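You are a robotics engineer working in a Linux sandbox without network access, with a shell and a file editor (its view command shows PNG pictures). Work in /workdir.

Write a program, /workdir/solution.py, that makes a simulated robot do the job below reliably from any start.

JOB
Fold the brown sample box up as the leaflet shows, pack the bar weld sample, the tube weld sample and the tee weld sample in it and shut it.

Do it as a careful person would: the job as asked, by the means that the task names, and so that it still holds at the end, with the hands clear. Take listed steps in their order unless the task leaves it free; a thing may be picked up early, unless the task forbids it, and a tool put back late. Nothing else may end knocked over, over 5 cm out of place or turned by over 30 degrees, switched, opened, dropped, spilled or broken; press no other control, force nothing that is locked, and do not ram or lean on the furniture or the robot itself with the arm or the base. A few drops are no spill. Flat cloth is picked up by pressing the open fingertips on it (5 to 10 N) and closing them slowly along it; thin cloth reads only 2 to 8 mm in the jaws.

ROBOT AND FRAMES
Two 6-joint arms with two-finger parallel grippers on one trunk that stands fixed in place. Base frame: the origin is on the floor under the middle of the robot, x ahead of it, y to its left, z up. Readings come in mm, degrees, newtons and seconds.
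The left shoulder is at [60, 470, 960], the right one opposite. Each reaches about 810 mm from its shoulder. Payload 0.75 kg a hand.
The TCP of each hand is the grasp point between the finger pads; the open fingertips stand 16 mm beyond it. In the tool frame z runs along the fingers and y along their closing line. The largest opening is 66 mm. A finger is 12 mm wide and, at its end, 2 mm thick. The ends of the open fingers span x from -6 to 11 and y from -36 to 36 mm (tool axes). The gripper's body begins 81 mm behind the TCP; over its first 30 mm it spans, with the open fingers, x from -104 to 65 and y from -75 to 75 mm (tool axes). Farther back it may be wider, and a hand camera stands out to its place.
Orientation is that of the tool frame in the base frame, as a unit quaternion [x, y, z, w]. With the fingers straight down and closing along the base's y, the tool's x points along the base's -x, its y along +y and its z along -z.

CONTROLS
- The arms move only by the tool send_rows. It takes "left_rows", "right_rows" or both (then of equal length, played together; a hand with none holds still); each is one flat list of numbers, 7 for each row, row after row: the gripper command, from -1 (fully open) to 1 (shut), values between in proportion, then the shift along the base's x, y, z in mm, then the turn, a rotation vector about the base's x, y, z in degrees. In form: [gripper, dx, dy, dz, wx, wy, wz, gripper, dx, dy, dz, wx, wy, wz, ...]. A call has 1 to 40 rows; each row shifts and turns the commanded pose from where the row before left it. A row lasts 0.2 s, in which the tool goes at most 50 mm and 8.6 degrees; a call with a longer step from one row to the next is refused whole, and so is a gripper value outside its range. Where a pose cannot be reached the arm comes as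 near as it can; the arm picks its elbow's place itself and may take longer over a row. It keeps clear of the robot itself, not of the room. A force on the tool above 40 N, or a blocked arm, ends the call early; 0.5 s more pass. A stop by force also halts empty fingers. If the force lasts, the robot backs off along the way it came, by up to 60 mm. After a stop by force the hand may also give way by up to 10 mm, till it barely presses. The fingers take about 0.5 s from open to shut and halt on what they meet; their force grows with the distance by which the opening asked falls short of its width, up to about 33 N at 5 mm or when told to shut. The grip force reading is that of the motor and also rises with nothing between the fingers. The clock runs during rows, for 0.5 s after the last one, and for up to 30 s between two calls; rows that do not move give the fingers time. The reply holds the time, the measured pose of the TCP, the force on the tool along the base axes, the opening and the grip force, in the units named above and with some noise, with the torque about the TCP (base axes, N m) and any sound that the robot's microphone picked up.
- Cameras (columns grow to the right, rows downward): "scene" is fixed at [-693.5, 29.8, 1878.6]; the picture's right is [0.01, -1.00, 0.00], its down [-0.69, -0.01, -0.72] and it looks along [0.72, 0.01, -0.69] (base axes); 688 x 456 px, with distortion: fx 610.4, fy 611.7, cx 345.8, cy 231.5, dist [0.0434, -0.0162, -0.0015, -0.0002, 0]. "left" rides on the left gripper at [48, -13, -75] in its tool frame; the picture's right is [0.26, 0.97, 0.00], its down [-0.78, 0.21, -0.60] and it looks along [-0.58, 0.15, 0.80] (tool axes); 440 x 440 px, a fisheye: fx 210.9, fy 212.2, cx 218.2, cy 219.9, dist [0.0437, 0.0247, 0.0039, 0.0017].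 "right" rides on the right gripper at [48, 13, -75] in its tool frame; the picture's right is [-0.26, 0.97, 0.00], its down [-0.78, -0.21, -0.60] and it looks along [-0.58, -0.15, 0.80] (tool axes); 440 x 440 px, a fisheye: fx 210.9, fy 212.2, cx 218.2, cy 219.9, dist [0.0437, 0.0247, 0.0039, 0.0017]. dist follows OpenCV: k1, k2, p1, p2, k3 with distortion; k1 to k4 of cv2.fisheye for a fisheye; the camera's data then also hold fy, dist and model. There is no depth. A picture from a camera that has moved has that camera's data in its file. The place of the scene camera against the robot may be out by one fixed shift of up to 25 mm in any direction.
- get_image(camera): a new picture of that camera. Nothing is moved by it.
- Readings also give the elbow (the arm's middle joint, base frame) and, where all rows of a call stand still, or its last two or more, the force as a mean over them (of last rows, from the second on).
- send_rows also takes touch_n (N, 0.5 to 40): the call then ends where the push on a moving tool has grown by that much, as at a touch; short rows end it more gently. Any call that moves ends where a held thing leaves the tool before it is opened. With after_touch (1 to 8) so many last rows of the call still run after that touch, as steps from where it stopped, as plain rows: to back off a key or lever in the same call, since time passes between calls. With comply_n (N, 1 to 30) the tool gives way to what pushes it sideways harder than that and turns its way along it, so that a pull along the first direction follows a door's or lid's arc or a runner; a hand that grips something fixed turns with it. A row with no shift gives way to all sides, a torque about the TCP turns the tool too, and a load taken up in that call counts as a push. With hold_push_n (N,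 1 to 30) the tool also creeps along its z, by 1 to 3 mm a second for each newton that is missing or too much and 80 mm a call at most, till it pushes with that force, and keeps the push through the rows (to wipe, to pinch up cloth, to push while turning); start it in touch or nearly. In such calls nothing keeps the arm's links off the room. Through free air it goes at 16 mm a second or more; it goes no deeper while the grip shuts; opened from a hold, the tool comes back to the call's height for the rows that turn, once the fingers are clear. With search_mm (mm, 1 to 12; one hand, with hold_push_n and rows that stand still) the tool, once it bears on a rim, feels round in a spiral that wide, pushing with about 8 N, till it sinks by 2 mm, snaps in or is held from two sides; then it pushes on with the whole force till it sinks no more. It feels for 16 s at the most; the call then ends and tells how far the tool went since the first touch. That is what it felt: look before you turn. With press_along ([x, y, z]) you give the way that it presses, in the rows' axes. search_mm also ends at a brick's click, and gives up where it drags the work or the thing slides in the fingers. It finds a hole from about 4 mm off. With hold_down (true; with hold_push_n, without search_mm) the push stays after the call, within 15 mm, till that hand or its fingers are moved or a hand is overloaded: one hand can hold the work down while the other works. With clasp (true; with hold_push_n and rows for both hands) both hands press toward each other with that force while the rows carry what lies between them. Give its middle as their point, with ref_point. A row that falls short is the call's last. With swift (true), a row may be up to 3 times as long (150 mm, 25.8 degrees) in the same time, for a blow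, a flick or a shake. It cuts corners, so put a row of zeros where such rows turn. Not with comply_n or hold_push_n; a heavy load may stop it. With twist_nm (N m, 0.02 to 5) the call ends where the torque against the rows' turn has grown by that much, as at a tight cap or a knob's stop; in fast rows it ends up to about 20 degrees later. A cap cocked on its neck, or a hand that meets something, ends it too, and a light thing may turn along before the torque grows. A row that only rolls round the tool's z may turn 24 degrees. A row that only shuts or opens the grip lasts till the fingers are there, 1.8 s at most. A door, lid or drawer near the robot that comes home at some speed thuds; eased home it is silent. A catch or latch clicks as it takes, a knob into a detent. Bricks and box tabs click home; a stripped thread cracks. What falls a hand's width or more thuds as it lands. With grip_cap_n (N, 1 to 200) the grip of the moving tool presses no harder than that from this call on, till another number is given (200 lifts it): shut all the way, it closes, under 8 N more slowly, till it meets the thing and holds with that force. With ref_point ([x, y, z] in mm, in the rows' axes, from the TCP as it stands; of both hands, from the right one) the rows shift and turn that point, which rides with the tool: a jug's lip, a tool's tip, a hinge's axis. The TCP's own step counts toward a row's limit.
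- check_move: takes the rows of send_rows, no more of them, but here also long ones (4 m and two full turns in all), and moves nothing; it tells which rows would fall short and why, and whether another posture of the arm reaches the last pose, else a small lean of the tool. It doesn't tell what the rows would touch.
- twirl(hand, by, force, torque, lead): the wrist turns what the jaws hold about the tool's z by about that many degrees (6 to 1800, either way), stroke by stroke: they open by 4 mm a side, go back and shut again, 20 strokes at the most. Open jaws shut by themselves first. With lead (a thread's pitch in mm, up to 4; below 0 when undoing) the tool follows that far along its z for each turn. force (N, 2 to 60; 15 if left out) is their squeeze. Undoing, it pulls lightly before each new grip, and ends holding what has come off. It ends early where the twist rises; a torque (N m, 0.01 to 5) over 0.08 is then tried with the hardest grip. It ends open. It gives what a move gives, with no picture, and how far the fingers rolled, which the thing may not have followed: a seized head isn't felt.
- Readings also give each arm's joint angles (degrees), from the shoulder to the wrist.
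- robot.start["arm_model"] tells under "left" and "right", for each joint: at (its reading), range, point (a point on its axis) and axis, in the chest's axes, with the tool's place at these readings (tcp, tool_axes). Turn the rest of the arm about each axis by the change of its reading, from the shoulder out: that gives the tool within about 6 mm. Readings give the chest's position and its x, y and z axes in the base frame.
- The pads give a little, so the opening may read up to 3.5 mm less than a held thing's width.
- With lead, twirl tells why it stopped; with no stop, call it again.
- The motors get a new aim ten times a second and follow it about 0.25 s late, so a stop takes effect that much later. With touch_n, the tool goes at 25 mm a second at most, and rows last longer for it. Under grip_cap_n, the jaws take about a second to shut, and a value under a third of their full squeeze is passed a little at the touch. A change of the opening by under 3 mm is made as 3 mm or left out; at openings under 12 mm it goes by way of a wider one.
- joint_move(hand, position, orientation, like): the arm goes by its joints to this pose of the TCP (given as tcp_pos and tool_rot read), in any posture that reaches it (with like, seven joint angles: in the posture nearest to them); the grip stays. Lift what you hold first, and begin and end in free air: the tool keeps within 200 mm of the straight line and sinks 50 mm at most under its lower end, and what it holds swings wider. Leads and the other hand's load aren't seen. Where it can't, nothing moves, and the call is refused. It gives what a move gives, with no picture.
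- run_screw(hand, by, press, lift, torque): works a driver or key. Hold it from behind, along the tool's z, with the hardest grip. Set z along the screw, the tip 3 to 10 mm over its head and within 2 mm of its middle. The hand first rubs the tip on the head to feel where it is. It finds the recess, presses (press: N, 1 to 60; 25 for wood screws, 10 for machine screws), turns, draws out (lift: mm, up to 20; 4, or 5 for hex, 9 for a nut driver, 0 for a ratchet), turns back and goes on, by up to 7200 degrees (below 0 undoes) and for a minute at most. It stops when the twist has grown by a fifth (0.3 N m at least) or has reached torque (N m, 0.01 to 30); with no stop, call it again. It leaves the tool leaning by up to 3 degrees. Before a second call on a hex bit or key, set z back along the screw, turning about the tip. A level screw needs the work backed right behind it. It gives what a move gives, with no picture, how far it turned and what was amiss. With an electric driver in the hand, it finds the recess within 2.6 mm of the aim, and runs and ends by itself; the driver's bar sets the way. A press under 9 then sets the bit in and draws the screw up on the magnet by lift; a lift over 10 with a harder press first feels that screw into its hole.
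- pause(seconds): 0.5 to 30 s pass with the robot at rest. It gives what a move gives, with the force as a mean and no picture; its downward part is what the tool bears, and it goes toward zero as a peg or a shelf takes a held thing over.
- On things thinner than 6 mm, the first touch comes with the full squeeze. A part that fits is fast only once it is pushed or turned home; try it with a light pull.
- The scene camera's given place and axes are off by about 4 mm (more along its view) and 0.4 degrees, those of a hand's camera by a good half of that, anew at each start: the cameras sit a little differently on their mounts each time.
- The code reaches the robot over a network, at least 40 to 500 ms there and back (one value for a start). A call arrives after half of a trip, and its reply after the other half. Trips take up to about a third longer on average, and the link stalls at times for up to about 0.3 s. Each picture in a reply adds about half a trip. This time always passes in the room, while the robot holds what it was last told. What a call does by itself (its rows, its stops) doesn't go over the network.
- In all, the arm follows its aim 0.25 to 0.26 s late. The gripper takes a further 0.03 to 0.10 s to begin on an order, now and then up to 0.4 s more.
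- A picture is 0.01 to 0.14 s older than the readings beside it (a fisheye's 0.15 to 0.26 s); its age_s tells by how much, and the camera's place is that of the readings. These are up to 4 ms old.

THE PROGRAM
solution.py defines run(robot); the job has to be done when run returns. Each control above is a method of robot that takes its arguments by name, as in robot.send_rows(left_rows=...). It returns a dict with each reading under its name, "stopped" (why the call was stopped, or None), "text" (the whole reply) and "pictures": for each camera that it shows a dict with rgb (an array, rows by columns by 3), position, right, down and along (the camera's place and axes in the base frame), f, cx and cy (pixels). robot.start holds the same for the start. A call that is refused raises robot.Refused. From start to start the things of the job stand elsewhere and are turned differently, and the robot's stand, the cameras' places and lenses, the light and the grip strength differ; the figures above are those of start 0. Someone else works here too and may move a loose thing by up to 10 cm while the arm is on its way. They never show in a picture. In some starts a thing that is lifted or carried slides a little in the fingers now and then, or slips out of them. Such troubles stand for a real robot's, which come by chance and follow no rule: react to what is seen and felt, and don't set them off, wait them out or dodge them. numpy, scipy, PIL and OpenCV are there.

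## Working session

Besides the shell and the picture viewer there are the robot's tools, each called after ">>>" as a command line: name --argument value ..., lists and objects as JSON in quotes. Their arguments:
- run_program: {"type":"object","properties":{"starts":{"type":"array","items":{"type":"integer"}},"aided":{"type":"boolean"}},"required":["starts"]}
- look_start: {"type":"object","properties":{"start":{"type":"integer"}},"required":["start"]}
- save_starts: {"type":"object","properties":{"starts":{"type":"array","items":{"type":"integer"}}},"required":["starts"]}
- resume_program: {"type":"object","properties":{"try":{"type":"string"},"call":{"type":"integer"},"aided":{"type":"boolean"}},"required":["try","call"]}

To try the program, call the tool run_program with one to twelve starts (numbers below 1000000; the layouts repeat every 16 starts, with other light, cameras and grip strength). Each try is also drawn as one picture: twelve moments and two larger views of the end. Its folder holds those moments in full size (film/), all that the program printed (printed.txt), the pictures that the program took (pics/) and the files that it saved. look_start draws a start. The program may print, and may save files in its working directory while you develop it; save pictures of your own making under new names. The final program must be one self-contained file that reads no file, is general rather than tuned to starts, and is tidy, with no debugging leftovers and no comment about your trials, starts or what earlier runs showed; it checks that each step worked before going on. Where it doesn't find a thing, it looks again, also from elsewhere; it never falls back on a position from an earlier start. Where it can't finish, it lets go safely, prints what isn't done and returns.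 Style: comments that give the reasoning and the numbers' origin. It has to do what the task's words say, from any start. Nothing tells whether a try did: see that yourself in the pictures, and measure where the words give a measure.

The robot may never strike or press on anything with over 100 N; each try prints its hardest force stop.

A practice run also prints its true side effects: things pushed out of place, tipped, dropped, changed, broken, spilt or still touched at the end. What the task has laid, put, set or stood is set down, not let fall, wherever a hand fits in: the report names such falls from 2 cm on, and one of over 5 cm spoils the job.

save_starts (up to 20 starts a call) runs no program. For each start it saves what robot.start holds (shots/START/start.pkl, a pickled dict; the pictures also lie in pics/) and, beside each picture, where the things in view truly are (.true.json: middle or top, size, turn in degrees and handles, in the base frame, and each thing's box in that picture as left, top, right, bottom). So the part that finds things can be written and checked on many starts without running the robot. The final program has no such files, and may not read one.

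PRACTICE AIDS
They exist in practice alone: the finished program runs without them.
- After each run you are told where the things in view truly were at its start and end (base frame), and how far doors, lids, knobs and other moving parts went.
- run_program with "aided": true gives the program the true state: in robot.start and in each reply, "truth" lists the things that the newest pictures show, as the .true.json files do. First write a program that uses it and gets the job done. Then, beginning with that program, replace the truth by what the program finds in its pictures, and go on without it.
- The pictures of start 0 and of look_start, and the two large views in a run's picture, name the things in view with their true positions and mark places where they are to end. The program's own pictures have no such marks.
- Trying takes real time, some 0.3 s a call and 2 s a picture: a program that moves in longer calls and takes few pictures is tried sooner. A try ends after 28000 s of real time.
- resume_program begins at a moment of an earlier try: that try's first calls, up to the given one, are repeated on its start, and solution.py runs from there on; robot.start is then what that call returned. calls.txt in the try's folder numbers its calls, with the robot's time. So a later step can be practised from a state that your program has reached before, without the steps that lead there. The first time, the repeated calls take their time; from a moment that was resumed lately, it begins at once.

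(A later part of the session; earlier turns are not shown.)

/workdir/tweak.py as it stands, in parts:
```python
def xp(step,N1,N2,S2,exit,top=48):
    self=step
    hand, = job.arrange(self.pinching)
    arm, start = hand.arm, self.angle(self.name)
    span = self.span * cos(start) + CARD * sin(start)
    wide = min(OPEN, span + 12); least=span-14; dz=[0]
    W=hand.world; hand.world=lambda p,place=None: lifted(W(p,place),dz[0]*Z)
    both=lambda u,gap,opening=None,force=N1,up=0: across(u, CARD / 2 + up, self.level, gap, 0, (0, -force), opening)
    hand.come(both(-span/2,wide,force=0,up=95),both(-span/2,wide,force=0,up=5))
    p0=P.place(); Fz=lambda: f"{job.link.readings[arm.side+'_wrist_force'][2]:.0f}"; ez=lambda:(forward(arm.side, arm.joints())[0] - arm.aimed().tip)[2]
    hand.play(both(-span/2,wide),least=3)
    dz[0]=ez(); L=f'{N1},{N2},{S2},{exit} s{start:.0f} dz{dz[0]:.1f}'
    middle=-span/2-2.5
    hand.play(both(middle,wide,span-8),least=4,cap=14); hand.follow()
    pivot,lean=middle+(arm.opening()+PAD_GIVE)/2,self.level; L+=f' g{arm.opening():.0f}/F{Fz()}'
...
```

>>> run_program --starts '[4,11,14,6]' --aided true

```text
start 4: the program ran to its end; ended at 627 s after 317 calls; force stops 0; side effects: none; picture: runs/052_start4/film.png
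truly, at the start (base frame, mm): brown sample box middle [380.0, 250.0, 741.0], turned 71.0 degrees; bar weld sample middle [409.0, -130.0, 748.0], turned 116.0 degrees; brown sample box inside top [378.0, 250.0, 743.0], turned 71.0 degrees; tube weld sample middle [552.0, -5.0, 750.0], turned -60.0 degrees; tee weld sample middle [602.0, -158.0, 750.0], turned -4.0 degrees; brown sample box left side middle [343.0, 140.0, 741.0], turned to 0.0 degrees (shut 90.0, open 0.0); brown sample box back wall middle [280.0, 284.0, 741.0], turned to -0.0 degrees (shut 90.0, open 0.0); brown sample box front wall middle [480.0, 215.0, 741.0], turned to -0.0 degrees (shut 90.0, open 0.0); brown sample box left back ear middle [243.0, 174.0, 741.0], turned to 0.0 degrees (shut 90.0, open 0.0); brown sample box left front ear middle [444.0, 106.0, 741.0], turned to -0.0 degrees (shut 90.0, open 0.0); brown sample box wall top middle [506.0, 207.0, 741.0], turned to -0.0 degrees (shut 90.0, open 0.0); brown sample box right side middle [417.0, 359.0, 741.0], turned to 0.0 degrees (shut 90.0, open 0.0); brown sample box inner wall middle [531.0, 198.0, 741.0], turned to 0.0 degrees (shut 90.0, open 0.0); brown sample box right back ear middle [318.0, 393.0, 741.0], turned to 0.0 degrees (shut 90.0, open 0.0); brown sample box right front ear middle [519.0, 324.0, 741.0], turned to -0.0 degrees (shut 90.0, open 0.0); brown sample box lid middle [185.0, 316.0, 741.0], turned to 0.0 degrees (shut 90.0, open 0.0)
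truly, at the end (base frame, mm): brown sample box middle [413.0, 324.0, 742.0], turned 71.0 degrees; bar weld sample middle [409.0, -130.0, 748.0], turned 116.0 degrees; brown sample box inside top [411.0, 325.0, 743.0], turned 71.0 degrees; tube weld sample middle [552.0, -5.0, 750.0], turned -60.0 degrees; tee weld sample middle [602.0, -158.0, 750.0], turned -4.0 degrees; brown sample box back wall middle [313.0, 359.0, 742.0], turned to 0.0 degrees (shut 90.0, open 0.0); brown sample box right side middle [450.0, 434.0, 742.0], turned to -0.0 degrees (shut 90.0, open 0.0); brown sample box right back ear middle [351.0, 468.0, 742.0], turned to 0.0 degrees (shut 90.0, open 0.0); brown sample box left side middle [375.0, 215.0, 742.0], turned to 0.0 degrees (shut 90.0, open 0.0); brown sample box left back ear middle [276.0, 249.0, 742.0], turned to 0.3 degrees (shut 90.0, open 0.0); brown sample box front wall middle [513.0, 290.0, 742.0], turned to 0.2 degrees (shut 90.0, open 0.0); brown sample box lid middle [218.0, 391.0, 742.0], turned to -0.0 degrees (shut 90.0, open 0.0); brown sample box wall top middle [539.0, 281.0, 742.0], turned to -0.0 degrees (shut 90.0, open 0.0); brown sample box right front ear middle [552.0, 399.0, 742.0], turned to 0.2 degrees (shut 90.0, open 0.0); brown sample box right lid wing middle [249.0, 492.0, 742.0], turned to 0.0 degrees (shut 90.0, open 0.0); brown sample box left front ear middle [477.0, 180.0, 742.0], turned to 0.3 degrees (shut 90.0, open 0.0)
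truly, parts that move: brown sample box left side turns from 90 (shut) to 0 (open) degrees: 0 at the start, 0 to 1.4 on the way, 0 at the end; brown sample box back wall turns from 90 (shut) to 0 (open) degrees: -0 at the start, -0 to 0.1 on the way, 0 at the end; brown sample box front wall turns from 90 (shut) to 0 (open) degrees: -0 at the start, -0 to 0.3 on the way, 0.2 at the end; brown sample box left back ear turns from 90 (shut) to 0 (open) degrees: 0 at the start, 0 to 0.3 on the way, 0.3 at the end; brown sample box left front ear turns from 90 (shut) to 0 (open) degrees: -0 at the start, -0 to 0.4 on the way, 0.3 at the end; brown sample box wall top turns from 90 (shut) to 0 (open) degrees: -0 at the start, -0 to -0 on the way, -0 at the end; brown sample box right side turns from 90 (shut) to 0 (open) degrees: 0 at the start, 0 to 0.1 on the way, -0 at the end; brown sample box inner wall turns from 90 (shut) to 0 (open) degrees: 0 at the start, 0 to 0 on the way, -0 at the end

start 11: the program ran to its end; ended at 593 s after 335 calls; force stops 0; side effects: none; picture: runs/052_start11/film.png
truly, at the start (base frame, mm): brown sample box middle [302.0, 171.0, 741.0], turned 51.0 degrees; bar weld sample middle [596.0, -97.0, 748.0], turned 4.0 degrees; brown sample box inside top [300.0, 172.0, 743.0], turned 51.0 degrees; tube weld sample middle [395.0, -86.0, 750.0], turned -46.0 degrees; tee weld sample middle [481.0, -150.0, 750.0], turned -67.0 degrees; brown sample box front wall middle [385.0, 105.0, 741.0], turned to -0.0 degrees (shut 90.0, open 0.0); brown sample box right front ear middle [458.0, 195.0, 741.0], turned to -0.0 degrees (shut 90.0, open 0.0); brown sample box wall top middle [406.0, 88.0, 741.0], turned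 to -0.0 degrees (shut 90.0, open 0.0); brown sample box right side middle [374.0, 262.0, 741.0], turned to 0.0 degrees (shut 90.0, open 0.0); brown sample box inner wall middle [427.0, 71.0, 741.0], turned to 0.0 degrees (shut 90.0, open 0.0); brown sample box left front ear middle [314.0, 14.0, 741.0], turned to -0.0 degrees (shut 90.0, open 0.0); brown sample box back wall middle [219.0, 237.0, 741.0], turned to -0.0 degrees (shut 90.0, open 0.0); brown sample box left side middle [230.0, 81.0, 741.0], turned to 0.0 degrees (shut 90.0, open 0.0); brown sample box right back ear middle [291.0, 327.0, 741.0], turned to 0.0 degrees (shut 90.0, open 0.0); brown sample box left back ear middle [148.0, 146.0, 741.0], turned to 0.0 degrees (shut 90.0, open 0.0); brown sample box lid middle [140.0, 300.0, 741.0], turned to 0.0 degrees (shut 90.0, open 0.0)
truly, at the end (base frame, mm): brown sample box middle [430.0, 255.0, 741.0], turned 57.0 degrees; bar weld sample middle [596.0, -97.0, 748.0], turned 4.0 degrees; brown sample box inside top [428.0, 256.0, 743.0], turned 57.0 degrees; tube weld sample middle [395.0, -86.0, 750.0], turned -46.0 degrees; tee weld sample middle [481.0, -150.0, 750.0], turned -67.0 degrees; brown sample box back wall middle [341.0, 313.0, 741.0], turned to 0.0 degrees (shut 90.0, open 0.0); brown sample box left back ear middle [279.0, 215.0, 742.0], turned to 0.4 degrees (shut 90.0, open 0.0); brown sample box right back ear middle [404.0, 409.0, 742.0], turned to 0.3 degrees (shut 90.0, open 0.0); brown sample box left side middle [367.0, 158.0, 742.0], turned to 0.0 degrees (shut 90.0, open 0.0); brown sample box lid middle [257.0, 367.0, 741.0], turned to -0.0 degrees (shut 90.0, open 0.0); brown sample box right side middle [493.0,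 352.0, 742.0], turned to 0.2 degrees (shut 90.0, open 0.0); brown sample box left lid wing middle [197.0, 280.0, 742.0], turned to 0.1 degrees (shut 90.0, open 0.0); brown sample box right lid wing middle [311.0, 458.0, 742.0], turned to 0.1 degrees (shut 90.0, open 0.0); brown sample box front wall middle [519.0, 198.0, 742.0], turned to 0.2 degrees (shut 90.0, open 0.0); brown sample box wall top middle [542.0, 183.0, 742.0], turned to -0.0 degrees (shut 90.0, open 0.0); brown sample box left front ear middle [457.0, 100.0, 742.0], turned to 0.4 degrees (shut 90.0, open 0.0)
truly, parts that move: brown sample box front wall turns from 90 (shut) to 0 (open) degrees: -0 at the start, -0 to 0.4 on the way, 0.2 at the end; brown sample box right front ear turns from 90 (shut) to 0 (open) degrees: -0 at the start, -0 to 0.5 on the way, -0 at the end; brown sample box wall top turns from 90 (shut) to 0 (open) degrees: -0 at the start, -0.1 to -0 on the way, -0 at the end; brown sample box right side turns from 90 (shut) to 0 (open) degrees: 0 at the start, 0 to 0.4 on the way, 0.2 at the end; brown sample box inner wall turns from 90 (shut) to 0 (open) degrees: 0 at the start, 0 to 0 on the way, 0 at the end; brown sample box left front ear turns from 90 (shut) to 0 (open) degrees: -0 at the start, -0 to 0.5 on the way, 0.4 at the end; brown sample box back wall turns from 90 (shut) to 0 (open) degrees: -0 at the start, -0 to 0.1 on the way, 0 at the end; brown sample box left side turns from 90 (shut) to 0 (open) degrees: 0 at the start, 0 to 1 on the way, 0 at the end

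start 14: the program ran to its end; ended at 567 s after 344 calls; force stops 0; side effects: none; picture: runs/052_start14/film.png
truly, at the start (base frame, mm): brown sample box middle [424.0, 208.0, 741.0], turned 27.0 degrees; bar weld sample middle [385.0, -89.0, 748.0], turned 5.0 degrees; brown sample box inside top [423.0, 209.0, 743.0], turned 27.0 degrees; tube weld sample middle [510.0, -32.0, 750.0], turned 75.0 degrees; tee weld sample middle [646.0, 136.0, 750.0], turned 55.0 degrees; brown sample box left front ear middle [370.0, 59.0, 741.0], turned to -0.0 degrees (shut 90.0, open 0.0); brown sample box back wall middle [375.0, 302.0, 741.0], turned to -0.0 degrees (shut 90.0, open 0.0); brown sample box left back ear middle [273.0, 248.0, 741.0], turned to 0.0 degrees (shut 90.0, open 0.0); brown sample box left side middle [321.0, 155.0, 741.0], turned to 0.0 degrees (shut 90.0, open 0.0); brown sample box inner wall middle [497.0, 66.0, 741.0], turned to 0.0 degrees (shut 90.0, open 0.0); brown sample box wall top middle [485.0, 90.0, 741.0], turned to -0.0 degrees (shut 90.0, open 0.0); brown sample box front wall middle [472.0, 114.0, 741.0], turned to -0.0 degrees (shut 90.0, open 0.0); brown sample box lid middle [329.0, 391.0, 741.0], turned to 0.0 degrees (shut 90.0, open 0.0); brown sample box left lid wing middle [234.0, 345.0, 741.0], turned to 0.0 degrees (shut 90.0, open 0.0); brown sample box right back ear middle [478.0, 354.0, 741.0], turned to 0.0 degrees (shut 90.0, open 0.0); brown sample box right side middle [526.0, 261.0, 741.0], turned to 0.0 degrees (shut 90.0, open 0.0)
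truly, at the end (base frame, mm): brown sample box middle [453.0, 206.0, 741.0], turned 31.0 degrees; bar weld sample middle [385.0, -89.0, 748.0], turned 5.0 degrees; brown sample box inside top [452.0, 208.0, 743.0], turned 31.0 degrees; tube weld sample middle [510.0, -32.0, 750.0], turned 75.0 degrees; tee weld sample middle [705.0, 164.0, 750.0], turned 65.0 degrees; brown sample box back wall middle [399.0, 297.0, 741.0], turned to 0.0 degrees (shut 90.0, open 0.0); brown sample box left back ear middle [300.0, 238.0, 742.0], turned to 0.4 degrees (shut 90.0, open 0.0); brown sample box right back ear middle [499.0, 355.0, 742.0], turned to 0.4 degrees (shut 90.0, open 0.0); brown sample box lid middle [348.0, 384.0, 741.0], turned to -0.0 degrees (shut 90.0, open 0.0); brown sample box left side middle [354.0, 147.0, 741.0], turned to 0.0 degrees (shut 90.0, open 0.0); brown sample box right side middle [553.0, 265.0, 742.0], turned to 0.3 degrees (shut 90.0, open 0.0); brown sample box left lid wing middle [256.0, 333.0, 742.0], turned to 0.1 degrees (shut 90.0, open 0.0); brown sample box right lid wing middle [437.0, 440.0, 742.0], turned to 0.0 degrees (shut 90.0, open 0.0); brown sample box front wall middle [507.0, 115.0, 742.0], turned to 0.2 degrees (shut 90.0, open 0.0); brown sample box wall top middle [521.0, 91.0, 742.0], turned to 0.1 degrees (shut 90.0, open 0.0); brown sample box left front ear middle [409.0, 55.0, 742.0], turned to 0.3 degrees (shut 90.0, open 0.0)
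truly, parts that move: brown sample box left front ear turns from 90 (shut) to 0 (open) degrees: -0 at the start, -0 to 0.4 on the way, 0.3 at the end; brown sample box back wall turns from 90 (shut) to 0 (open) degrees: -0 at the start, -0 to 0.1 on the way, 0 at the end; brown sample box left back ear turns from 90 (shut) to 0 (open) degrees: 0 at the start, 0 to 0.4 on the way, 0.4 at the end; brown sample box left side turns from 90 (shut) to 0 (open) degrees: 0 at the start, 0 to 1.7 on the way, 0 at the end; brown sample box inner wall turns from 90 (shut) to 0 (open) degrees: 0 at the start, 0 to 0.1 on the way, 0.1 at the end; brown sample box wall top turns from 90 (shut) to 0 (open) degrees: -0 at the start, -0 to 0.2 on the way, 0.1 at the end; brown sample box front wall turns from 90 (shut) to 0 (open) degrees: -0 at the start, -0 to 0.3 on the way, 0.2 at the end; brown sample box lid turns from 90 (shut) to 0 (open) degrees: 0 at the start, -0.1 to 0 on the way, -0 at the end

start 6: the program ran to its end; ended at 476 s after 312 calls; force stops 0; side effects: none; picture: runs/052_start6/film.png
truly, at the start (base frame, mm): brown sample box middle [352.0, 190.0, 741.0], turned 49.0 degrees; bar weld sample middle [613.0, -79.0, 748.0], turned -22.0 degrees; brown sample box inside top [350.0, 191.0, 743.0], turned 49.0 degrees; tube weld sample middle [525.0, -29.0, 750.0], turned 65.0 degrees; tee weld sample middle [419.0, -110.0, 750.0], turned -42.0 degrees; brown sample box left front ear middle [356.0, 32.0, 741.0], turned to -0.0 degrees (shut 90.0, open 0.0); brown sample box front wall middle [431.0, 120.0, 741.0], turned to -0.0 degrees (shut 90.0, open 0.0); brown sample box right side middle [428.0, 277.0, 741.0], turned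 to 0.0 degrees (shut 90.0, open 0.0); brown sample box wall top middle [452.0, 102.0, 741.0], turned to -0.0 degrees (shut 90.0, open 0.0); brown sample box back wall middle [272.0, 260.0, 741.0], turned to -0.0 degrees (shut 90.0, open 0.0); brown sample box left side middle [275.0, 103.0, 741.0], turned to 0.0 degrees (shut 90.0, open 0.0); brown sample box right front ear middle [509.0, 206.0, 741.0], turned to -0.0 degrees (shut 90.0, open 0.0); brown sample box inner wall middle [472.0, 85.0, 741.0], turned to 0.0 degrees (shut 90.0, open 0.0); brown sample box right back ear middle [349.0, 346.0, 741.0], turned to 0.0 degrees (shut 90.0, open 0.0); brown sample box left back ear middle [196.0, 173.0, 741.0], turned to 0.0 degrees (shut 90.0, open 0.0); brown sample box lid middle [197.0, 326.0, 741.0], turned to 0.0 degrees (shut 90.0, open 0.0)
truly, at the end (base frame, mm): brown sample box middle [404.0, 277.0, 742.0], turned 51.0 degrees; bar weld sample middle [613.0, -79.0, 748.0], turned -22.0 degrees; brown sample box inside top [402.0, 279.0, 743.0], turned 51.0 degrees; tube weld sample middle [525.0, -29.0, 750.0], turned 65.0 degrees; tee weld sample middle [419.0, -110.0, 750.0], turned -42.0 degrees; brown sample box back wall middle [321.0, 344.0, 741.0], turned to -0.0 degrees (shut 90.0, open 0.0); brown sample box left back ear middle [249.0, 254.0, 742.0], turned to 0.4 degrees (shut 90.0, open 0.0); brown sample box left side middle [331.0, 188.0, 742.0], turned to 0.0 degrees (shut 90.0, open 0.0); brown sample box right back ear middle [395.0, 433.0, 742.0], turned to 0.3 degrees (shut 90.0, open 0.0); brown sample box lid middle [243.0, 408.0, 741.0], turned to 0.0 degrees (shut 90.0, open 0.0); brown sample box right side middle [477.0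, 367.0, 742.0], turned to 0.0 degrees (shut 90.0, open 0.0); brown sample box left lid wing middle [175.0, 328.0, 742.0], turned to 0.1 degrees (shut 90.0, open 0.0); brown sample box right lid wing middle [308.0, 491.0, 742.0], turned to 0.0 degrees (shut 90.0, open 0.0); brown sample box front wall middle [486.0, 211.0, 742.0], turned to 0.2 degrees (shut 90.0, open 0.0); brown sample box wall top middle [507.0, 194.0, 742.0], turned to -0.0 degrees (shut 90.0, open 0.0); brown sample box left front ear middle [414.0, 120.0, 742.0], turned to 0.3 degrees (shut 90.0, open 0.0)
truly, parts that move: brown sample box left front ear turns from 90 (shut) to 0 (open) degrees: -0 at the start, -0 to 0.3 on the way, 0.3 at the end; brown sample box front wall turns from 90 (shut) to 0 (open) degrees: -0 at the start, -0 to 0.3 on the way, 0.2 at the end; brown sample box right side turns from 90 (shut) to 0 (open) degrees: 0 at the start, 0 to 0.1 on the way, 0 at the end; brown sample box wall top turns from 90 (shut) to 0 (open) degrees: -0 at the start, -0 to -0 on the way, -0 at the end; brown sample box back wall turns from 90 (shut) to 0 (open) degrees: -0 at the start, -0 to 0.1 on the way, -0 at the end; brown sample box left side turns from 90 (shut) to 0 (open) degrees: 0 at the start, 0 to 1.5 on the way, 0 at the end; brown sample box right front ear turns from 90 (shut) to 0 (open) degrees: -0 at the start, -0 to 0.3 on the way, 0.1 at the end; brown sample box inner wall turns from 90 (shut) to 0 (open) degrees: 0 at the start, 0 to 0 on the way, -0 at the end
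```

```bash
cd /workdir && for s in 4 11 14 6; do echo == $s; grep -v "look\|survey" runs/052_start$s/out.txt | head -7 | cut -c1-120; done; ./o 052_start11 trace | grep -v "travel\|view_of" | sed -n '/hands/,$p' | sed -n 1,22p | cut -c1-110; grep -n "tee=" runs/052_start14/trace.txt | cut -c1-150
```

```text
== 4
20,9,14,back s-0 dz-0.4 g42/F5 34/F-5/a0 rest0 d1
20,9,9,roll s-1 dz-0.5 g40/F4 35/F-5/a0 rest0 d5
20,9,14,up s-1 dz-1.3 g41/F6 34/F-5/a0 rest0 d4
20,20,14,up s-2 dz0.6 g40/F2 34/F-6/a-0 rest-0 d4
20,9,14,back s-1 dz-0.6 g40/F6 36/F-5/a0 rest0 d6
20,9,9,roll s-1 dz-1.0 g42/F4 34/F-6/a0 rest0 d4
20,9,14,up s-1 dz-0.5 g40/F4 36/F-6/a-0 rest-0 d1
== 11
  move l 304,168,50 > 394,168,50
20,9,14,back s-0 dz2.1 g40/F-1 34/F-5/a-0 rest0 d1
20,9,9,roll s-1 dz1.7 g42/F1 34/F-6/a-0 rest0 d2
20,9,14,up s-1 dz1.7 g42/F2 36/F-5/a0 rest0 d4
20,20,14,up s-1 dz1.8 g41/F1 35/F-5/a0 rest0 d4
20,9,14,back s-1 dz1.7 g40/F0 34/F-6/a-0 rest0 d8
20,9,9,roll s-1 dz1.3 g41/F3 35/F-4/a0 rest0 d7
== 14
20,9,14,back s-0 dz0.1 g41/F2 35/F4/a0 rest0 d7
20,9,9,roll s-2 dz0.4 g42/F-1 35/F4/a0 rest0 d7
20,9,14,up s-2 dz1.4 g40/F-6 36/F3/a0 rest0 d4
20,20,14,up s-1 dz0.1 g43/F4 34/F4/a0 rest0 d4
20,9,14,back s-2 dz0.1 g44/F4 36/F4/a0 rest0 d8
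20,9,9,roll s-2 dz0.3 g43/F2 33/F4/a0 rest0 d7
20,9,14,up s-2 dz0.9 g42/F-6 35/F4/a0 rest0 d3
== 6
20,9,14,back s-0 dz0.9 g42/F4 35/F-2/a0 rest0 d6
20,9,9,roll s-0 dz0.9 g43/F4 34/F-2/a1 rest0 d4
20,9,14,up s-1 dz0.8 g41/F4 35/F1/a0 rest0 d3
20,20,14,up s-2 dz0.9 g42/F5 35/F-0/a0 rest0 d4
20,9,14,back s-1 dz0.9 g41/F4 35/F2/a0 rest0 d7
20,9,9,roll s-1 dz0.7 g42/F8 34/F4/a0 rest0 d6
20,9,14,up s-1 dz0.8 g42/F6 35/F3/a0 rest0 d4
#  hands [('l', '-92,0,0', -1)] 62
47 confirm:1910 pic16 
#  confirm @386,171,53 e-3,-5,-1 ls=0(-0)
48 come:1150 l e-1,0,0 F0,-1,4 g61.1 
49 xp:11 l e-0,1,2 F3,4,8 g60.8 
50 xp:14 l e-1,-2,2 F-1,-2,-1 g40.0 @=387,172,53
51 roll:18 l e2,-1,-0 F-1,-11,-5 g34.1 
52 xp:27 l e1,-1,1 F-2,-7,-2 g34.1 
53 xp:28 l e1,-0,-0 F1,1,-6 g46.0 
54 xp:29 l e1,-0,-1 F-0,-0,-5 g46.0 
# 20,9,14,back s-0 dz2.1 g40/F-1 34/F-5/a-0 rest0 d1
#   look 56 @387,172,53 e-2,-4,-1 ls=0(-1)
#  hands [('l', '-92,0,0', -1)] 63
58 confirm:1910 pic18 
#  confirm @387,172,53 e-2,-4,-1 ls=0(-1)
59 come:1150 l e-1,0,0 F0,-2,3 g60.1 
60 xp:11 l e-1,0,2 F1,2,8 g59.8 
61 xp:14 l e0,-2,2 F2,8,1 g41.6 
62 roll:18 l e1,-1,-0 F-3,-10,-6 g34.1 @=388,174,53
63 xp:27 l e0,-0,1 F-1,-4,-1 g34.1 
64 xp:28 l e0,-0,-1 F1,-4,-6 g46.0 
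65 xp:29 l e-0,-0,-1 F0,-1,-5 g46.0 
1:1 regain_command:234 @=424,208,27 bar=385,-89,748,5 tub=510,-32,750,75 tee=646,136,750,55
126:103 xp:14 l e1,-1,0 F3,-6,2 g42.7 @=452,220,30 tee=647,137,750,56
129:106 xp:28 l e-1,-3,-1 F4,-9,-5 g45.2 @=457,220,30 tee=649,137,750,57
143:116 xp:14 l e0,1,0 F3,-9,-6 g41.5 @=459,221,29 tee=651,138,750,58
159:128 xp:14 l e1,1,0 F3,-3,-1 g42.0 @=461,221,29 tee=654,139,750,58
175:140 xp:14 l e0,1,0 F3,-6,0 g40.6 @=464,222,30 tee=656,141,750,58
176:141 roll:18 l e-1,-0,-2 F-5,7,4 g34.3 @=465,223,30 tee=658,141,750,58
178:143 xp:28 l e1,-0,-1 F6,-9,-6 g46.6 @=466,223,30 tee=660,143,750,58
192:153 xp:14 l e2,-1,0 F2,-6,-1 g42.2 @=469,223,31 tee=662,144,750,58
193:154 roll:18 l e3,-2,1 F-5,8,4 g34.2 @=469,224,31 tee=663,144,750,58
195:156 xp:28 l e1,-2,0 F6,-9,-5 g45.9 @=471,224,31 tee=665,146,750,58
209:166 xp:14 l e1,1,1 F3,-7,0 g41.1 ls=2 @=472,225,31 tee=667,147,750,59
211:168 xp:25 l e-0,-1,-0 F5,-10,-4 g45.9 ls=0 @=473,225,31 tee=668,147,750,59
225:178 xp:14 l e1,-0,0 F1,-7,1 g42.7 @=475,226,32 tee=671,149,750,59
226:179 roll:18 l e2,-1,-0 F-4,8,4 g34.7 @=476,226,32 tee=672,150,750,59
241:190 xp:14 l e0,-1,0 F2,-5,1 g41.0 @=478,226,32 tee=674,151,750,59
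242:191 roll:18 l e-1,-2,-1 F-4,7,4 g33.8 @=479,226,32 tee=675,151,750,59
244:193 xp:28 l e0,-2,-1 F6,-10,-5 g45.9 @=480,227,32 tee=677,152,750,59
258:203 xp:14 l e0,-0,0 F2,-8,-0 g41.1 @=482,227,33 tee=679,153,750,59
259:204 roll:18 l e2,-1,-0 F-5,8,4 g34.9 @=483,228,33 tee=680,154,750,59
275:216 xp:14 l e1,0,0 F1,1,1 g41.1 @=486,227,33 tee=682,155,750,60
276:217 roll:18 l e-1,-1,-1 F-4,8,4 g34.3 @=488,226,33 tee=683,155,750,60
277:218 xp:25 l e-3,-1,0 F2,-9,-4 g46.6 @=488,227,33 tee=684,155,750,60
291:228 xp:14 l e0,0,1 F0,1,-0 g41.5 @=491,227,33 tee=686,156,750,61
292:229 roll:18 l e3,-0,-1 F-5,10,3 g34.2 @=492,227,33 tee=687,157,750,61
293:230 xp:25 l e2,-1,0 F5,-12,-4 g46.6 @=493,227,33 tee=688,157,750,61
308:241 roll:18 l e-3,0,-1 F-4,10,4 g34.9 @=494,227,33 tee=689,157,750,61
310:243 xp:28 l e-3,-0,-1 F4,-13,-4 g46.8 @=495,227,33 tee=690,157,750,62
324:253 xp:14 l e-0,0,0 F2,-6,-2 g42.3 @=495,228,33 tee=690,158,750,62
325:254 roll:18 l e1,1,-2 F-5,10,4 g34.0 @=496,229,33 tee=691,158,750,62
341:266 xp:14 l e0,-1,1 F1,-6,3 g42.7 @=497,228,33 tee=692,159,750,62
342:267 roll:18 l e0,-2,-2 F-5,11,4 g33.2 @=498,228,33 tee=693,159,750,62
357:278 xp:14 l e0,-1,1 F2,-7,-1 g41.5 @=500,228,33 tee=694,160,750,63
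358:279 roll:18 l e2,1,1 F-5,10,3 g34.3 @=501,229,33 tee=696,160,750,63
373:290 xp:14 l e-0,-2,0 F1,-3,-1 g41.1 ls=2 @=502,229,33 tee=697,161,750,63
390:303 xp:14 l e1,-2,0 F1,-4,1 g41.1 @=505,229,33 tee=699,161,750,64
391:304 roll:18 l e2,-0,-1 F-5,10,3 g34.9 @=506,229,33 tee=700,162,750,64
393:306 xp:28 l e2,0,0 F6,-12,-6 g47.3 @=507,229,33 tee=701,162,750,64
407:316 xp:14 l e1,-1,1 F2,-5,-0 g41.0 @=509,230,33 tee=703,163,750,65
408:317 roll:18 l e3,0,-1 F-6,10,3 g34.3 @=510,230,33 tee=704,164,750,65
409:318 xp:25 l e1,1,0 F5,-10,-6 g46.4 @=511,230,33 tee=705,164,750,65
```

```bash
cd /workdir && grep -n -A3 "^def lifted" src/* | cut -c1-140; sed -i 's/hand.world=lambda p,place=None: lifted(W(p,place),dz\[0\]\*Z)/hand.world=lambda p,place=None: W(p._replace(tip=p.tip+dz[0]*Z),place)/' tweak.py; grep -n "hand.world=" tweak.py | cut -c1-150; sed -i 's/    say(L)$/    say(L); FAILS.append(P.true()[self.name]<10)\n    if len(FAILS)>5 and all(FAILS): raise KeyboardInterrupt/; 1i FAILS=[]' tweak.py
```

```text
src/6_planner.py:19:def lifted(pose, shift):
src/6_planner.py-20-    return pose._replace(tip=pose.tip + shift, push=NO_FORCE)
src/6_planner.py-21-
src/6_planner.py-22-
7:    W=hand.world; hand.world=lambda p,place=None: W(p._replace(tip=p.tip+dz[0]*Z),place)
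44:        hand.world=W; q=across(-32,4,0,0)
```

>>> run_program --starts '[4,11,6]' --aided true

```text
start 4: the program ran to its end; ended at 250 s after 104 calls; force stops 0; side effects: none; picture: runs/053_start4/film.png
truly, at the start (base frame, mm): brown sample box middle [380.0, 250.0, 741.0], turned 71.0 degrees; bar weld sample middle [409.0, -130.0, 748.0], turned 116.0 degrees; brown sample box inside top [378.0, 250.0, 743.0], turned 71.0 degrees; tube weld sample middle [552.0, -5.0, 750.0], turned -60.0 degrees; tee weld sample middle [602.0, -158.0, 750.0], turned -4.0 degrees; brown sample box left side middle [343.0, 140.0, 741.0], turned to 0.0 degrees (shut 90.0, open 0.0); brown sample box back wall middle [280.0, 284.0, 741.0], turned to -0.0 degrees (shut 90.0, open 0.0); brown sample box front wall middle [480.0, 215.0, 741.0], turned to -0.0 degrees (shut 90.0, open 0.0); brown sample box left back ear middle [243.0, 174.0, 741.0], turned to 0.0 degrees (shut 90.0, open 0.0); brown sample box left front ear middle [444.0, 106.0, 741.0], turned to -0.0 degrees (shut 90.0, open 0.0); brown sample box wall top middle [506.0, 207.0, 741.0], turned to -0.0 degrees (shut 90.0, open 0.0); brown sample box right side middle [417.0, 359.0, 741.0], turned to 0.0 degrees (shut 90.0, open 0.0); brown sample box inner wall middle [531.0, 198.0, 741.0], turned to 0.0 degrees (shut 90.0, open 0.0); brown sample box right back ear middle [318.0, 393.0, 741.0], turned to 0.0 degrees (shut 90.0, open 0.0); brown sample box right front ear middle [519.0, 324.0, 741.0], turned to -0.0 degrees (shut 90.0, open 0.0); brown sample box lid middle [185.0, 316.0, 741.0], turned to 0.0 degrees (shut 90.0, open 0.0)
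truly, at the end (base frame, mm): brown sample box middle [378.0, 246.0, 741.0], turned 70.0 degrees; bar weld sample middle [409.0, -130.0, 748.0], turned 116.0 degrees; brown sample box inside top [376.0, 246.0, 743.0], turned 70.0 degrees; tube weld sample middle [552.0, -5.0, 750.0], turned -60.0 degrees; tee weld sample middle [602.0, -158.0, 750.0], turned -4.0 degrees; brown sample box left side middle [338.0, 137.0, 743.0], turned to 3.1 degrees (shut 90.0, open 0.0); brown sample box left front ear middle [440.0, 101.0, 743.0], turned to 0.2 degrees (shut 90.0, open 0.0); brown sample box left back ear middle [240.0, 173.0, 743.0], turned to 0.4 degrees (shut 90.0, open 0.0); brown sample box front wall middle [477.0, 210.0, 742.0], turned to 0.2 degrees (shut 90.0, open 0.0); brown sample box back wall middle [278.0, 282.0, 742.0], turned to 0.0 degrees (shut 90.0, open 0.0); brown sample box wall top middle [503.0, 201.0, 742.0], turned to 0.0 degrees (shut 90.0, open 0.0); brown sample box inner wall middle [528.0, 192.0, 742.0], turned to 0.0 degrees (shut 90.0, open 0.0); brown sample box right side middle [417.0, 355.0, 742.0], turned to 0.0 degrees (shut 90.0, open 0.0); brown sample box left lid wing middle [145.0, 218.0, 742.0], turned to 0.1 degrees (shut 90.0, open 0.0); brown sample box lid middle [184.0, 316.0, 742.0], turned to -0.0 degrees (shut 90.0, open 0.0); brown sample box right front ear middle [518.0, 318.0, 742.0], turned to 0.2 degrees (shut 90.0, open 0.0)
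truly, parts that move: brown sample box left side turns from 90 (shut) to 0 (open) degrees: 0 at the start, 0 to 21.2 on the way, 3.1 at the end; brown sample box back wall turns from 90 (shut) to 0 (open) degrees: -0 at the start, -0 to 0.1 on the way, 0 at the end; brown sample box front wall turns from 90 (shut) to 0 (open) degrees: -0 at the start, -0 to 0.2 on the way, 0.2 at the end; brown sample box left back ear turns from 90 (shut) to 0 (open) degrees: 0 at the start, 0 to 0.4 on the way, 0.4 at the end; brown sample box left front ear turns from 90 (shut) to 0 (open) degrees: -0 at the start, -0 to 0.2 on the way, 0.2 at the end; brown sample box wall top turns from 90 (shut) to 0 (open) degrees: -0 at the start, -0 to -0 on the way, 0 at the end; brown sample box right side turns from 90 (shut) to 0 (open) degrees: 0 at the start, 0 to 0 on the way, 0 at the end; brown sample box inner wall turns from 90 (shut) to 0 (open) degrees: 0 at the start, 0 to 0 on the way, 0 at the end

start 11: the program ran to its end; ended at 1009 s after 501 calls; force stops 1, the hardest at 40 N; side effects: none; picture: runs/053_start11/film.png
truly, at the start (base frame, mm): brown sample box middle [302.0, 171.0, 741.0], turned 51.0 degrees; bar weld sample middle [596.0, -97.0, 748.0], turned 4.0 degrees; brown sample box inside top [300.0, 172.0, 743.0], turned 51.0 degrees; tube weld sample middle [395.0, -86.0, 750.0], turned -46.0 degrees; tee weld sample middle [481.0, -150.0, 750.0], turned -67.0 degrees; brown sample box front wall middle [385.0, 105.0, 741.0], turned to -0.0 degrees (shut 90.0, open 0.0); brown sample box right front ear middle [458.0, 195.0, 741.0], turned to -0.0 degrees (shut 90.0, open 0.0); brown sample box wall top middle [406.0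, 88.0, 741.0], turned to -0.0 degrees (shut 90.0, open 0.0); brown sample box right side middle [374.0, 262.0, 741.0], turned to 0.0 degrees (shut 90.0, open 0.0); brown sample box inner wall middle [427.0, 71.0, 741.0], turned to 0.0 degrees (shut 90.0, open 0.0); brown sample box left front ear middle [314.0, 14.0, 741.0], turned to -0.0 degrees (shut 90.0, open 0.0); brown sample box back wall middle [219.0, 237.0, 741.0], turned to -0.0 degrees (shut 90.0, open 0.0); brown sample box left side middle [230.0, 81.0, 741.0], turned to 0.0 degrees (shut 90.0, open 0.0); brown sample box right back ear middle [291.0, 327.0, 741.0], turned to 0.0 degrees (shut 90.0, open 0.0); brown sample box left back ear middle [148.0, 146.0, 741.0], turned to 0.0 degrees (shut 90.0, open 0.0); brown sample box lid middle [140.0, 300.0, 741.0], turned to 0.0 degrees (shut 90.0, open 0.0)
truly, at the end (base frame, mm): brown sample box middle [385.0, 233.0, 742.0], turned 58.0 degrees; bar weld sample middle [596.0, -97.0, 748.0], turned 4.0 degrees; brown sample box inside top [383.0, 234.0, 743.0], turned 58.0 degrees; tube weld sample middle [395.0, -86.0, 750.0], turned -46.0 degrees; tee weld sample middle [481.0, -150.0, 750.0], turned -67.0 degrees; brown sample box back wall middle [295.0, 289.0, 742.0], turned to 0.0 degrees (shut 90.0, open 0.0); brown sample box left back ear middle [235.0, 193.0, 749.0], turned to 1.3 degrees (shut 90.0, open 0.0); brown sample box left side middle [323.0, 136.0, 749.0], turned to 17.3 degrees (shut 90.0, open 0.0); brown sample box right back ear middle [358.0, 387.0, 742.0], turned to 0.6 degrees (shut 90.0, open 0.0); brown sample box lid middle [211.0, 343.0, 742.0], turned to -0.0 degrees (shut 90.0, open 0.0); brown sample box right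 side middle [447.0, 330.0, 742.0], turned to -0.0 degrees (shut 90.0, open 0.0); brown sample box left lid wing middle [151.0, 256.0, 742.0], turned to 1.1 degrees (shut 90.0, open 0.0); brown sample box right lid wing middle [265.0, 434.0, 742.0], turned to 0.7 degrees (shut 90.0, open 0.0); brown sample box front wall middle [474.0, 176.0, 742.0], turned to 0.7 degrees (shut 90.0, open 0.0); brown sample box left front ear middle [414.0, 79.0, 749.0], turned to 0.7 degrees (shut 90.0, open 0.0); brown sample box wall top middle [497.0, 161.0, 742.0], turned to -0.2 degrees (shut 90.0, open 0.0)
truly, parts that move: brown sample box front wall turns from 90 (shut) to 0 (open) degrees: -0 at the start, -0 to 1 on the way, 0.7 at the end; brown sample box right front ear turns from 90 (shut) to 0 (open) degrees: -0 at the start, -0 to 0.4 on the way, -0 at the end; brown sample box wall top turns from 90 (shut) to 0 (open) degrees: -0 at the start, -0.2 to 0.1 on the way, -0.2 at the end; brown sample box right side turns from 90 (shut) to 0 (open) degrees: 0 at the start, 0 to 0.4 on the way, -0 at the end; brown sample box inner wall turns from 90 (shut) to 0 (open) degrees: 0 at the start, -0.1 to 0.2 on the way, -0.1 at the end; brown sample box left front ear turns from 90 (shut) to 0 (open) degrees: -0 at the start, -0 to 0.7 on the way, 0.7 at the end; brown sample box back wall turns from 90 (shut) to 0 (open) degrees: -0 at the start, -10 to 2.1 on the way, 0 at the end; brown sample box left side turns from 90 (shut) to 0 (open) degrees: 0 at the start, 0 to 75.5 on the way, 17.3 at the end

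start 6: the program ran to its end; ended at 904 s after 472 calls; force stops 0; side effects: none; picture: runs/053_start6/film.png
truly, at the start (base frame, mm): brown sample box middle [352.0, 190.0, 741.0], turned 49.0 degrees; bar weld sample middle [613.0, -79.0, 748.0], turned -22.0 degrees; brown sample box inside top [350.0, 191.0, 743.0], turned 49.0 degrees; tube weld sample middle [525.0, -29.0, 750.0], turned 65.0 degrees; tee weld sample middle [419.0, -110.0, 750.0], turned -42.0 degrees; brown sample box left front ear middle [356.0, 32.0, 741.0], turned to -0.0 degrees (shut 90.0, open 0.0); brown sample box front wall middle [431.0, 120.0, 741.0], turned to -0.0 degrees (shut 90.0, open 0.0); brown sample box right side middle [428.0, 277.0, 741.0], turned to 0.0 degrees (shut 90.0, open 0.0); brown sample box wall top middle [452.0, 102.0, 741.0], turned to -0.0 degrees (shut 90.0, open 0.0); brown sample box back wall middle [272.0, 260.0, 741.0], turned to -0.0 degrees (shut 90.0, open 0.0); brown sample box left side middle [275.0, 103.0, 741.0], turned to 0.0 degrees (shut 90.0, open 0.0); brown sample box right front ear middle [509.0, 206.0, 741.0], turned to -0.0 degrees (shut 90.0, open 0.0); brown sample box inner wall middle [472.0, 85.0, 741.0], turned to 0.0 degrees (shut 90.0, open 0.0); brown sample box right back ear middle [349.0, 346.0, 741.0], turned to 0.0 degrees (shut 90.0, open 0.0); brown sample box left back ear middle [196.0, 173.0, 741.0], turned to 0.0 degrees (shut 90.0, open 0.0); brown sample box lid middle [197.0, 326.0, 741.0], turned to 0.0 degrees (shut 90.0, open 0.0)
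truly, at the end (base frame, mm): brown sample box middle [355.0, 192.0, 742.0], turned 36.0 degrees; bar weld sample middle [613.0, -79.0, 748.0], turned -22.0 degrees; brown sample box inside top [354.0, 193.0, 743.0], turned 36.0 degrees; tube weld sample middle [525.0, -29.0, 750.0], turned 65.0 degrees; tee weld sample middle [419.0, -110.0, 750.0], turned -42.0 degrees; brown sample box back wall middle [293.0, 277.0, 742.0], turned to -0.1 degrees (shut 90.0, open 0.0); brown sample box left back ear middle [200.0, 210.0, 748.0], turned to -1.3 degrees (shut 90.0, open 0.0); brown sample box left side middle [262.0, 125.0, 748.0], turned to 16.6 degrees (shut 90.0, open 0.0); brown sample box right back ear middle [387.0, 344.0, 742.0], turned to 0.9 degrees (shut 90.0, open 0.0); brown sample box lid middle [235.0, 359.0, 742.0], turned to 0.1 degrees (shut 90.0, open 0.0); brown sample box right side middle [449.0, 259.0, 742.0], turned to 0.2 degrees (shut 90.0, open 0.0); brown sample box left lid wing middle [147.0, 300.0, 742.0], turned to 0.5 degrees (shut 90.0, open 0.0); brown sample box right lid wing middle [318.0, 423.0, 742.0], turned to 0.5 degrees (shut 90.0, open 0.0); brown sample box front wall middle [417.0, 106.0, 742.0], turned to 0.1 degrees (shut 90.0, open 0.0); brown sample box left front ear middle [325.0, 38.0, 748.0], turned to 0.3 degrees (shut 90.0, open 0.0); brown sample box wall top middle [433.0, 83.0, 742.0], turned to 0.2 degrees (shut 90.0, open 0.0)
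truly, parts that move: brown sample box left front ear turns from 90 (shut) to 0 (open) degrees: -0 at the start, -0.4 to 0.4 on the way, 0.3 at the end; brown sample box front wall turns from 90 (shut) to 0 (open) degrees: -0 at the start, -0.2 to 0.6 on the way, 0.1 at the end; brown sample box right side turns from 90 (shut) to 0 (open) degrees: 0 at the start, 0 to 0.4 on the way, 0.2 at the end; brown sample box wall top turns from 90 (shut) to 0 (open) degrees: -0 at the start, -0.4 to 0.3 on the way, 0.2 at the end; brown sample box back wall turns from 90 (shut) to 0 (open) degrees: -0 at the start, -7.1 to 5.5 on the way, -0.1 at the end; brown sample box left side turns from 90 (shut) to 0 (open) degrees: 0 at the start, 0 to 76.2 on the way, 16.6 at the end; brown sample box right front ear turns from 90 (shut) to 0 (open) degrees: -0 at the start, -0 to 1.1 on the way, 0.1 at the end; brown sample box inner wall turns from 90 (shut) to 0 (open) degrees: 0 at the start, -0.3 to 0.3 on the way, 0.3 at the end
```

```bash
cd /workdir && for s in 4 11 6; do echo == $s; grep -v "look\|survey" runs/053_start$s/out.txt | cut -c1-130; done
```

```text
== 4
20,9,14,back s-0 dz-1.3 g48/F27 35/F11/a0 rest0 d1
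20,9,9,roll s-1 dz-1.7 g48/F29 35/F11/a0 rest0 d2
20,9,14,up s-1 dz-1.6 g52/F27 35/F9/a0 rest0 d1
20,20,14,up s-1 dz-1.4 g48/F26 33/F11/a0 rest0 d1
20,9,14,back s-1 dz-1.5 g49/F27 33/F14/a0 rest0 d2
20,9,9,roll s-1 dz-1.2 g47/F29 45/F15/a21 34/F6/a3 34/F-6/a3 rest3 d4
stop
end 104 249s cpu5 ls=3 bw=0 fw=0 lbe=0 lfe=0 wt=0 rs=0 iw=0 rbe=0 rfe=0 lid=-0 lw=0 rw=-0
== 11
  move l 304,168,50 > 394,168,50
20,9,14,back s-0 dz1.8 g52/F20 34/F9/a0 rest0 d2
20,9,9,roll s-2 dz1.8 g50/F22 34/F10/a0 rest0 d1
  76 stopped in row 3 (left hand): the force on the tool passed its limit at 40 N (th
setback stopped in row 3 (left hand): the force on the tool passed its limit a
20,20,14,up s-1 dz1.7 g48/F21 45/F12/a22 45/F28/a49 rest23 d6 STUCK6 w6 back0
20,9,14,back s15 dz1.8 g45/F18 42/F12/a40 38/F16/a70 rest38 d4
20,9,9,roll s20 dz1.5 g48/F23 40/F15/a44 40/F18/a73 36/F1/a50 rest38 d4
20,9,14,up s18 dz1.4 g44/F22 41/F15/a43 38/F17/a73 rest38 d6
20,20,14,up s20 dz1.5 g47/F21 41/F13/a44 40/F28/a71 rest36 d5 STUCK9 w11 back8 slide6 upright0
20,9,14,back s20 dz1.6 g45/F23 41/F15/a43 37/F18/a74 rest40 d5
20,9,9,roll s18 dz1.2 g46/F24 41/F18/a44 40/F16/a72 36/F2/a50 rest36 d0
20,9,14,up s17 dz1.5 g47/F21 40/F17/a45 38/F16/a74 rest38 d3
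20,20,14,up s17 dz1.5 g47/F21 40/F15/a45 39/F29/a73 rest37 d5 STUCK8 w10 back8 slide6 upright0
20,9,14,back s19 dz1.6 g48/F22 40/F15/a44 37/F16/a74 rest40 d1
20,9,9,roll s20 dz1.5 g49/F25 40/F16/a44 40/F15/a73 36/F2/a50 rest36 d3
20,9,14,up s14 dz1.5 g49/F23 40/F17/a44 38/F18/a74 rest38 d1
20,20,14,up s19 dz1.3 g47/F23 41/F17/a44 40/F31/a72 rest37 d2
20,9,14,back s19 dz1.7 g47/F20 40/F17/a44 38/F15/a74 rest40 d3
20,9,9,roll s19 dz1.6 g49/F25 40/F18/a44 40/F18/a73 36/F4/a50 rest37 d6
20,9,14,up s15 dz1.5 g48/F22 41/F19/a43 38/F17/a73 rest37 d3
20,20,14,up s19 dz1.5 g49/F25 41/F21/a43 40/F30/a72 rest36 d3 STUCK8 w9 back7 slide5 upright0
20,9,14,back s17 dz1.4 g46/F25 41/F19/a43 39/F18/a72 rest38 d3
20,9,9,roll s15 dz1.7 g45/F20 42/F18/a42 41/F16/a70 37/F0/a47 rest34 d1
20,9,14,up s17 dz1.6 g47/F23 41/F18/a42 38/F19/a73 rest37 d3
20,20,14,up s19 dz1.3 g48/F27 41/F23/a43 40/F31/a71 rest36 d4 STUCK8 w9 back7 slide4 upright0
stop
end 501 1008s cpu12 fw=1 rfe=-0 wt=-0 rs=-0 iw=-0 lfe=1 bw=0 ls=17 rbe=1 lbe=1 lid=-0 rw=1 lw=1
== 6
20,9,14,back s-0 dz-0.0 g51/F27 48/F13/a22 34/F9/a4 rest4 d2
20,9,9,roll s4 dz0.3 g48/F25 46/F13/a26 45/F16/a54 39/F1/a29 rest25 d4
20,9,14,up s16 dz0.1 g46/F26 42/F15/a40 38/F18/a71 rest36 d4
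20,20,14,up s15 dz-0.1 g44/F25 41/F14/a43 40/F28/a71 rest27 d7 STUCK14 w0
20,9,14,back s17 dz-0.0 g46/F26 41/F21/a44 38/F18/a73 rest39 d2
20,9,9,roll s19 dz0.0 g45/F26 41/F19/a43 40/F15/a73 35/F0/a51 rest37 d2
20,9,14,up s19 dz-0.2 g44/F25 41/F21/a43 38/F17/a74 rest24 d1 STUCK15 w0
20,20,14,up s22 dz-0.0 g48/F25 40/F21/a44 39/F29/a73 rest37 d4
20,9,14,back s20 dz-0.4 g46/F28 41/F22/a44 37/F18/a74 rest39 d2
20,9,9,roll s19 dz-0.2 g44/F27 41/F24/a44 40/F15/a72 36/F0/a50 rest35 d0
20,9,14,up s17 dz-0.2 g46/F26 41/F22/a44 37/F18/a74 rest38 d4
20,20,14,up s19 dz-0.3 g46/F28 40/F25/a44 39/F30/a73 rest38 d2
20,9,14,back s20 dz-0.4 g48/F28 41/F24/a45 38/F19/a74 rest39 d2
20,9,9,roll s15 dz-0.1 g44/F27 40/F23/a44 40/F18/a73 36/F0/a50 rest36 d2
20,9,14,up s19 dz-0.2 g45/F27 41/F25/a44 37/F19/a74 rest37 d5
20,20,14,up s19 dz-0.2 g45/F28 41/F25/a44 40/F32/a72 rest24 d8 STUCK13 w0
20,9,14,back s14 dz-0.6 g48/F27 41/F22/a44 38/F17/a74 rest38 d4
20,9,9,roll s19 dz-0.5 g47/F27 41/F23/a43 40/F17/a73 36/F1/a50 rest37 d1
20,9,14,up s17 dz-0.1 g43/F26 41/F21/a43 36/F17/a74 rest37 d4
20,20,14,up s14 dz-0.5 g48/F26 41/F21/a44 40/F30/a72 rest24 d7 STUCK16 w0
20,9,14,back s16 dz-0.2 g43/F26 42/F23/a41 38/F18/a71 rest36 d4
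20,9,9,roll s19 dz-0.2 g44/F28 42/F24/a42 40/F16/a71 36/F1/a48 rest35 d1
20,9,14,up s18 dz-0.3 g47/F28 41/F23/a42 37/F18/a73 rest22 d5 STUCK16 w0
20,20,14,up s18 dz-0.3 g43/F28 42/F24/a41 41/F31/a69 rest12 d9 STUCK15 w0
stop
end 472 904s cpu12 lfe=0 fw=0 rs=0 wt=0 bw=-0 ls=17 rfe=0 iw=0 rbe=1 lbe=-1 lid=0 lw=0 rw=0 flap=0
```

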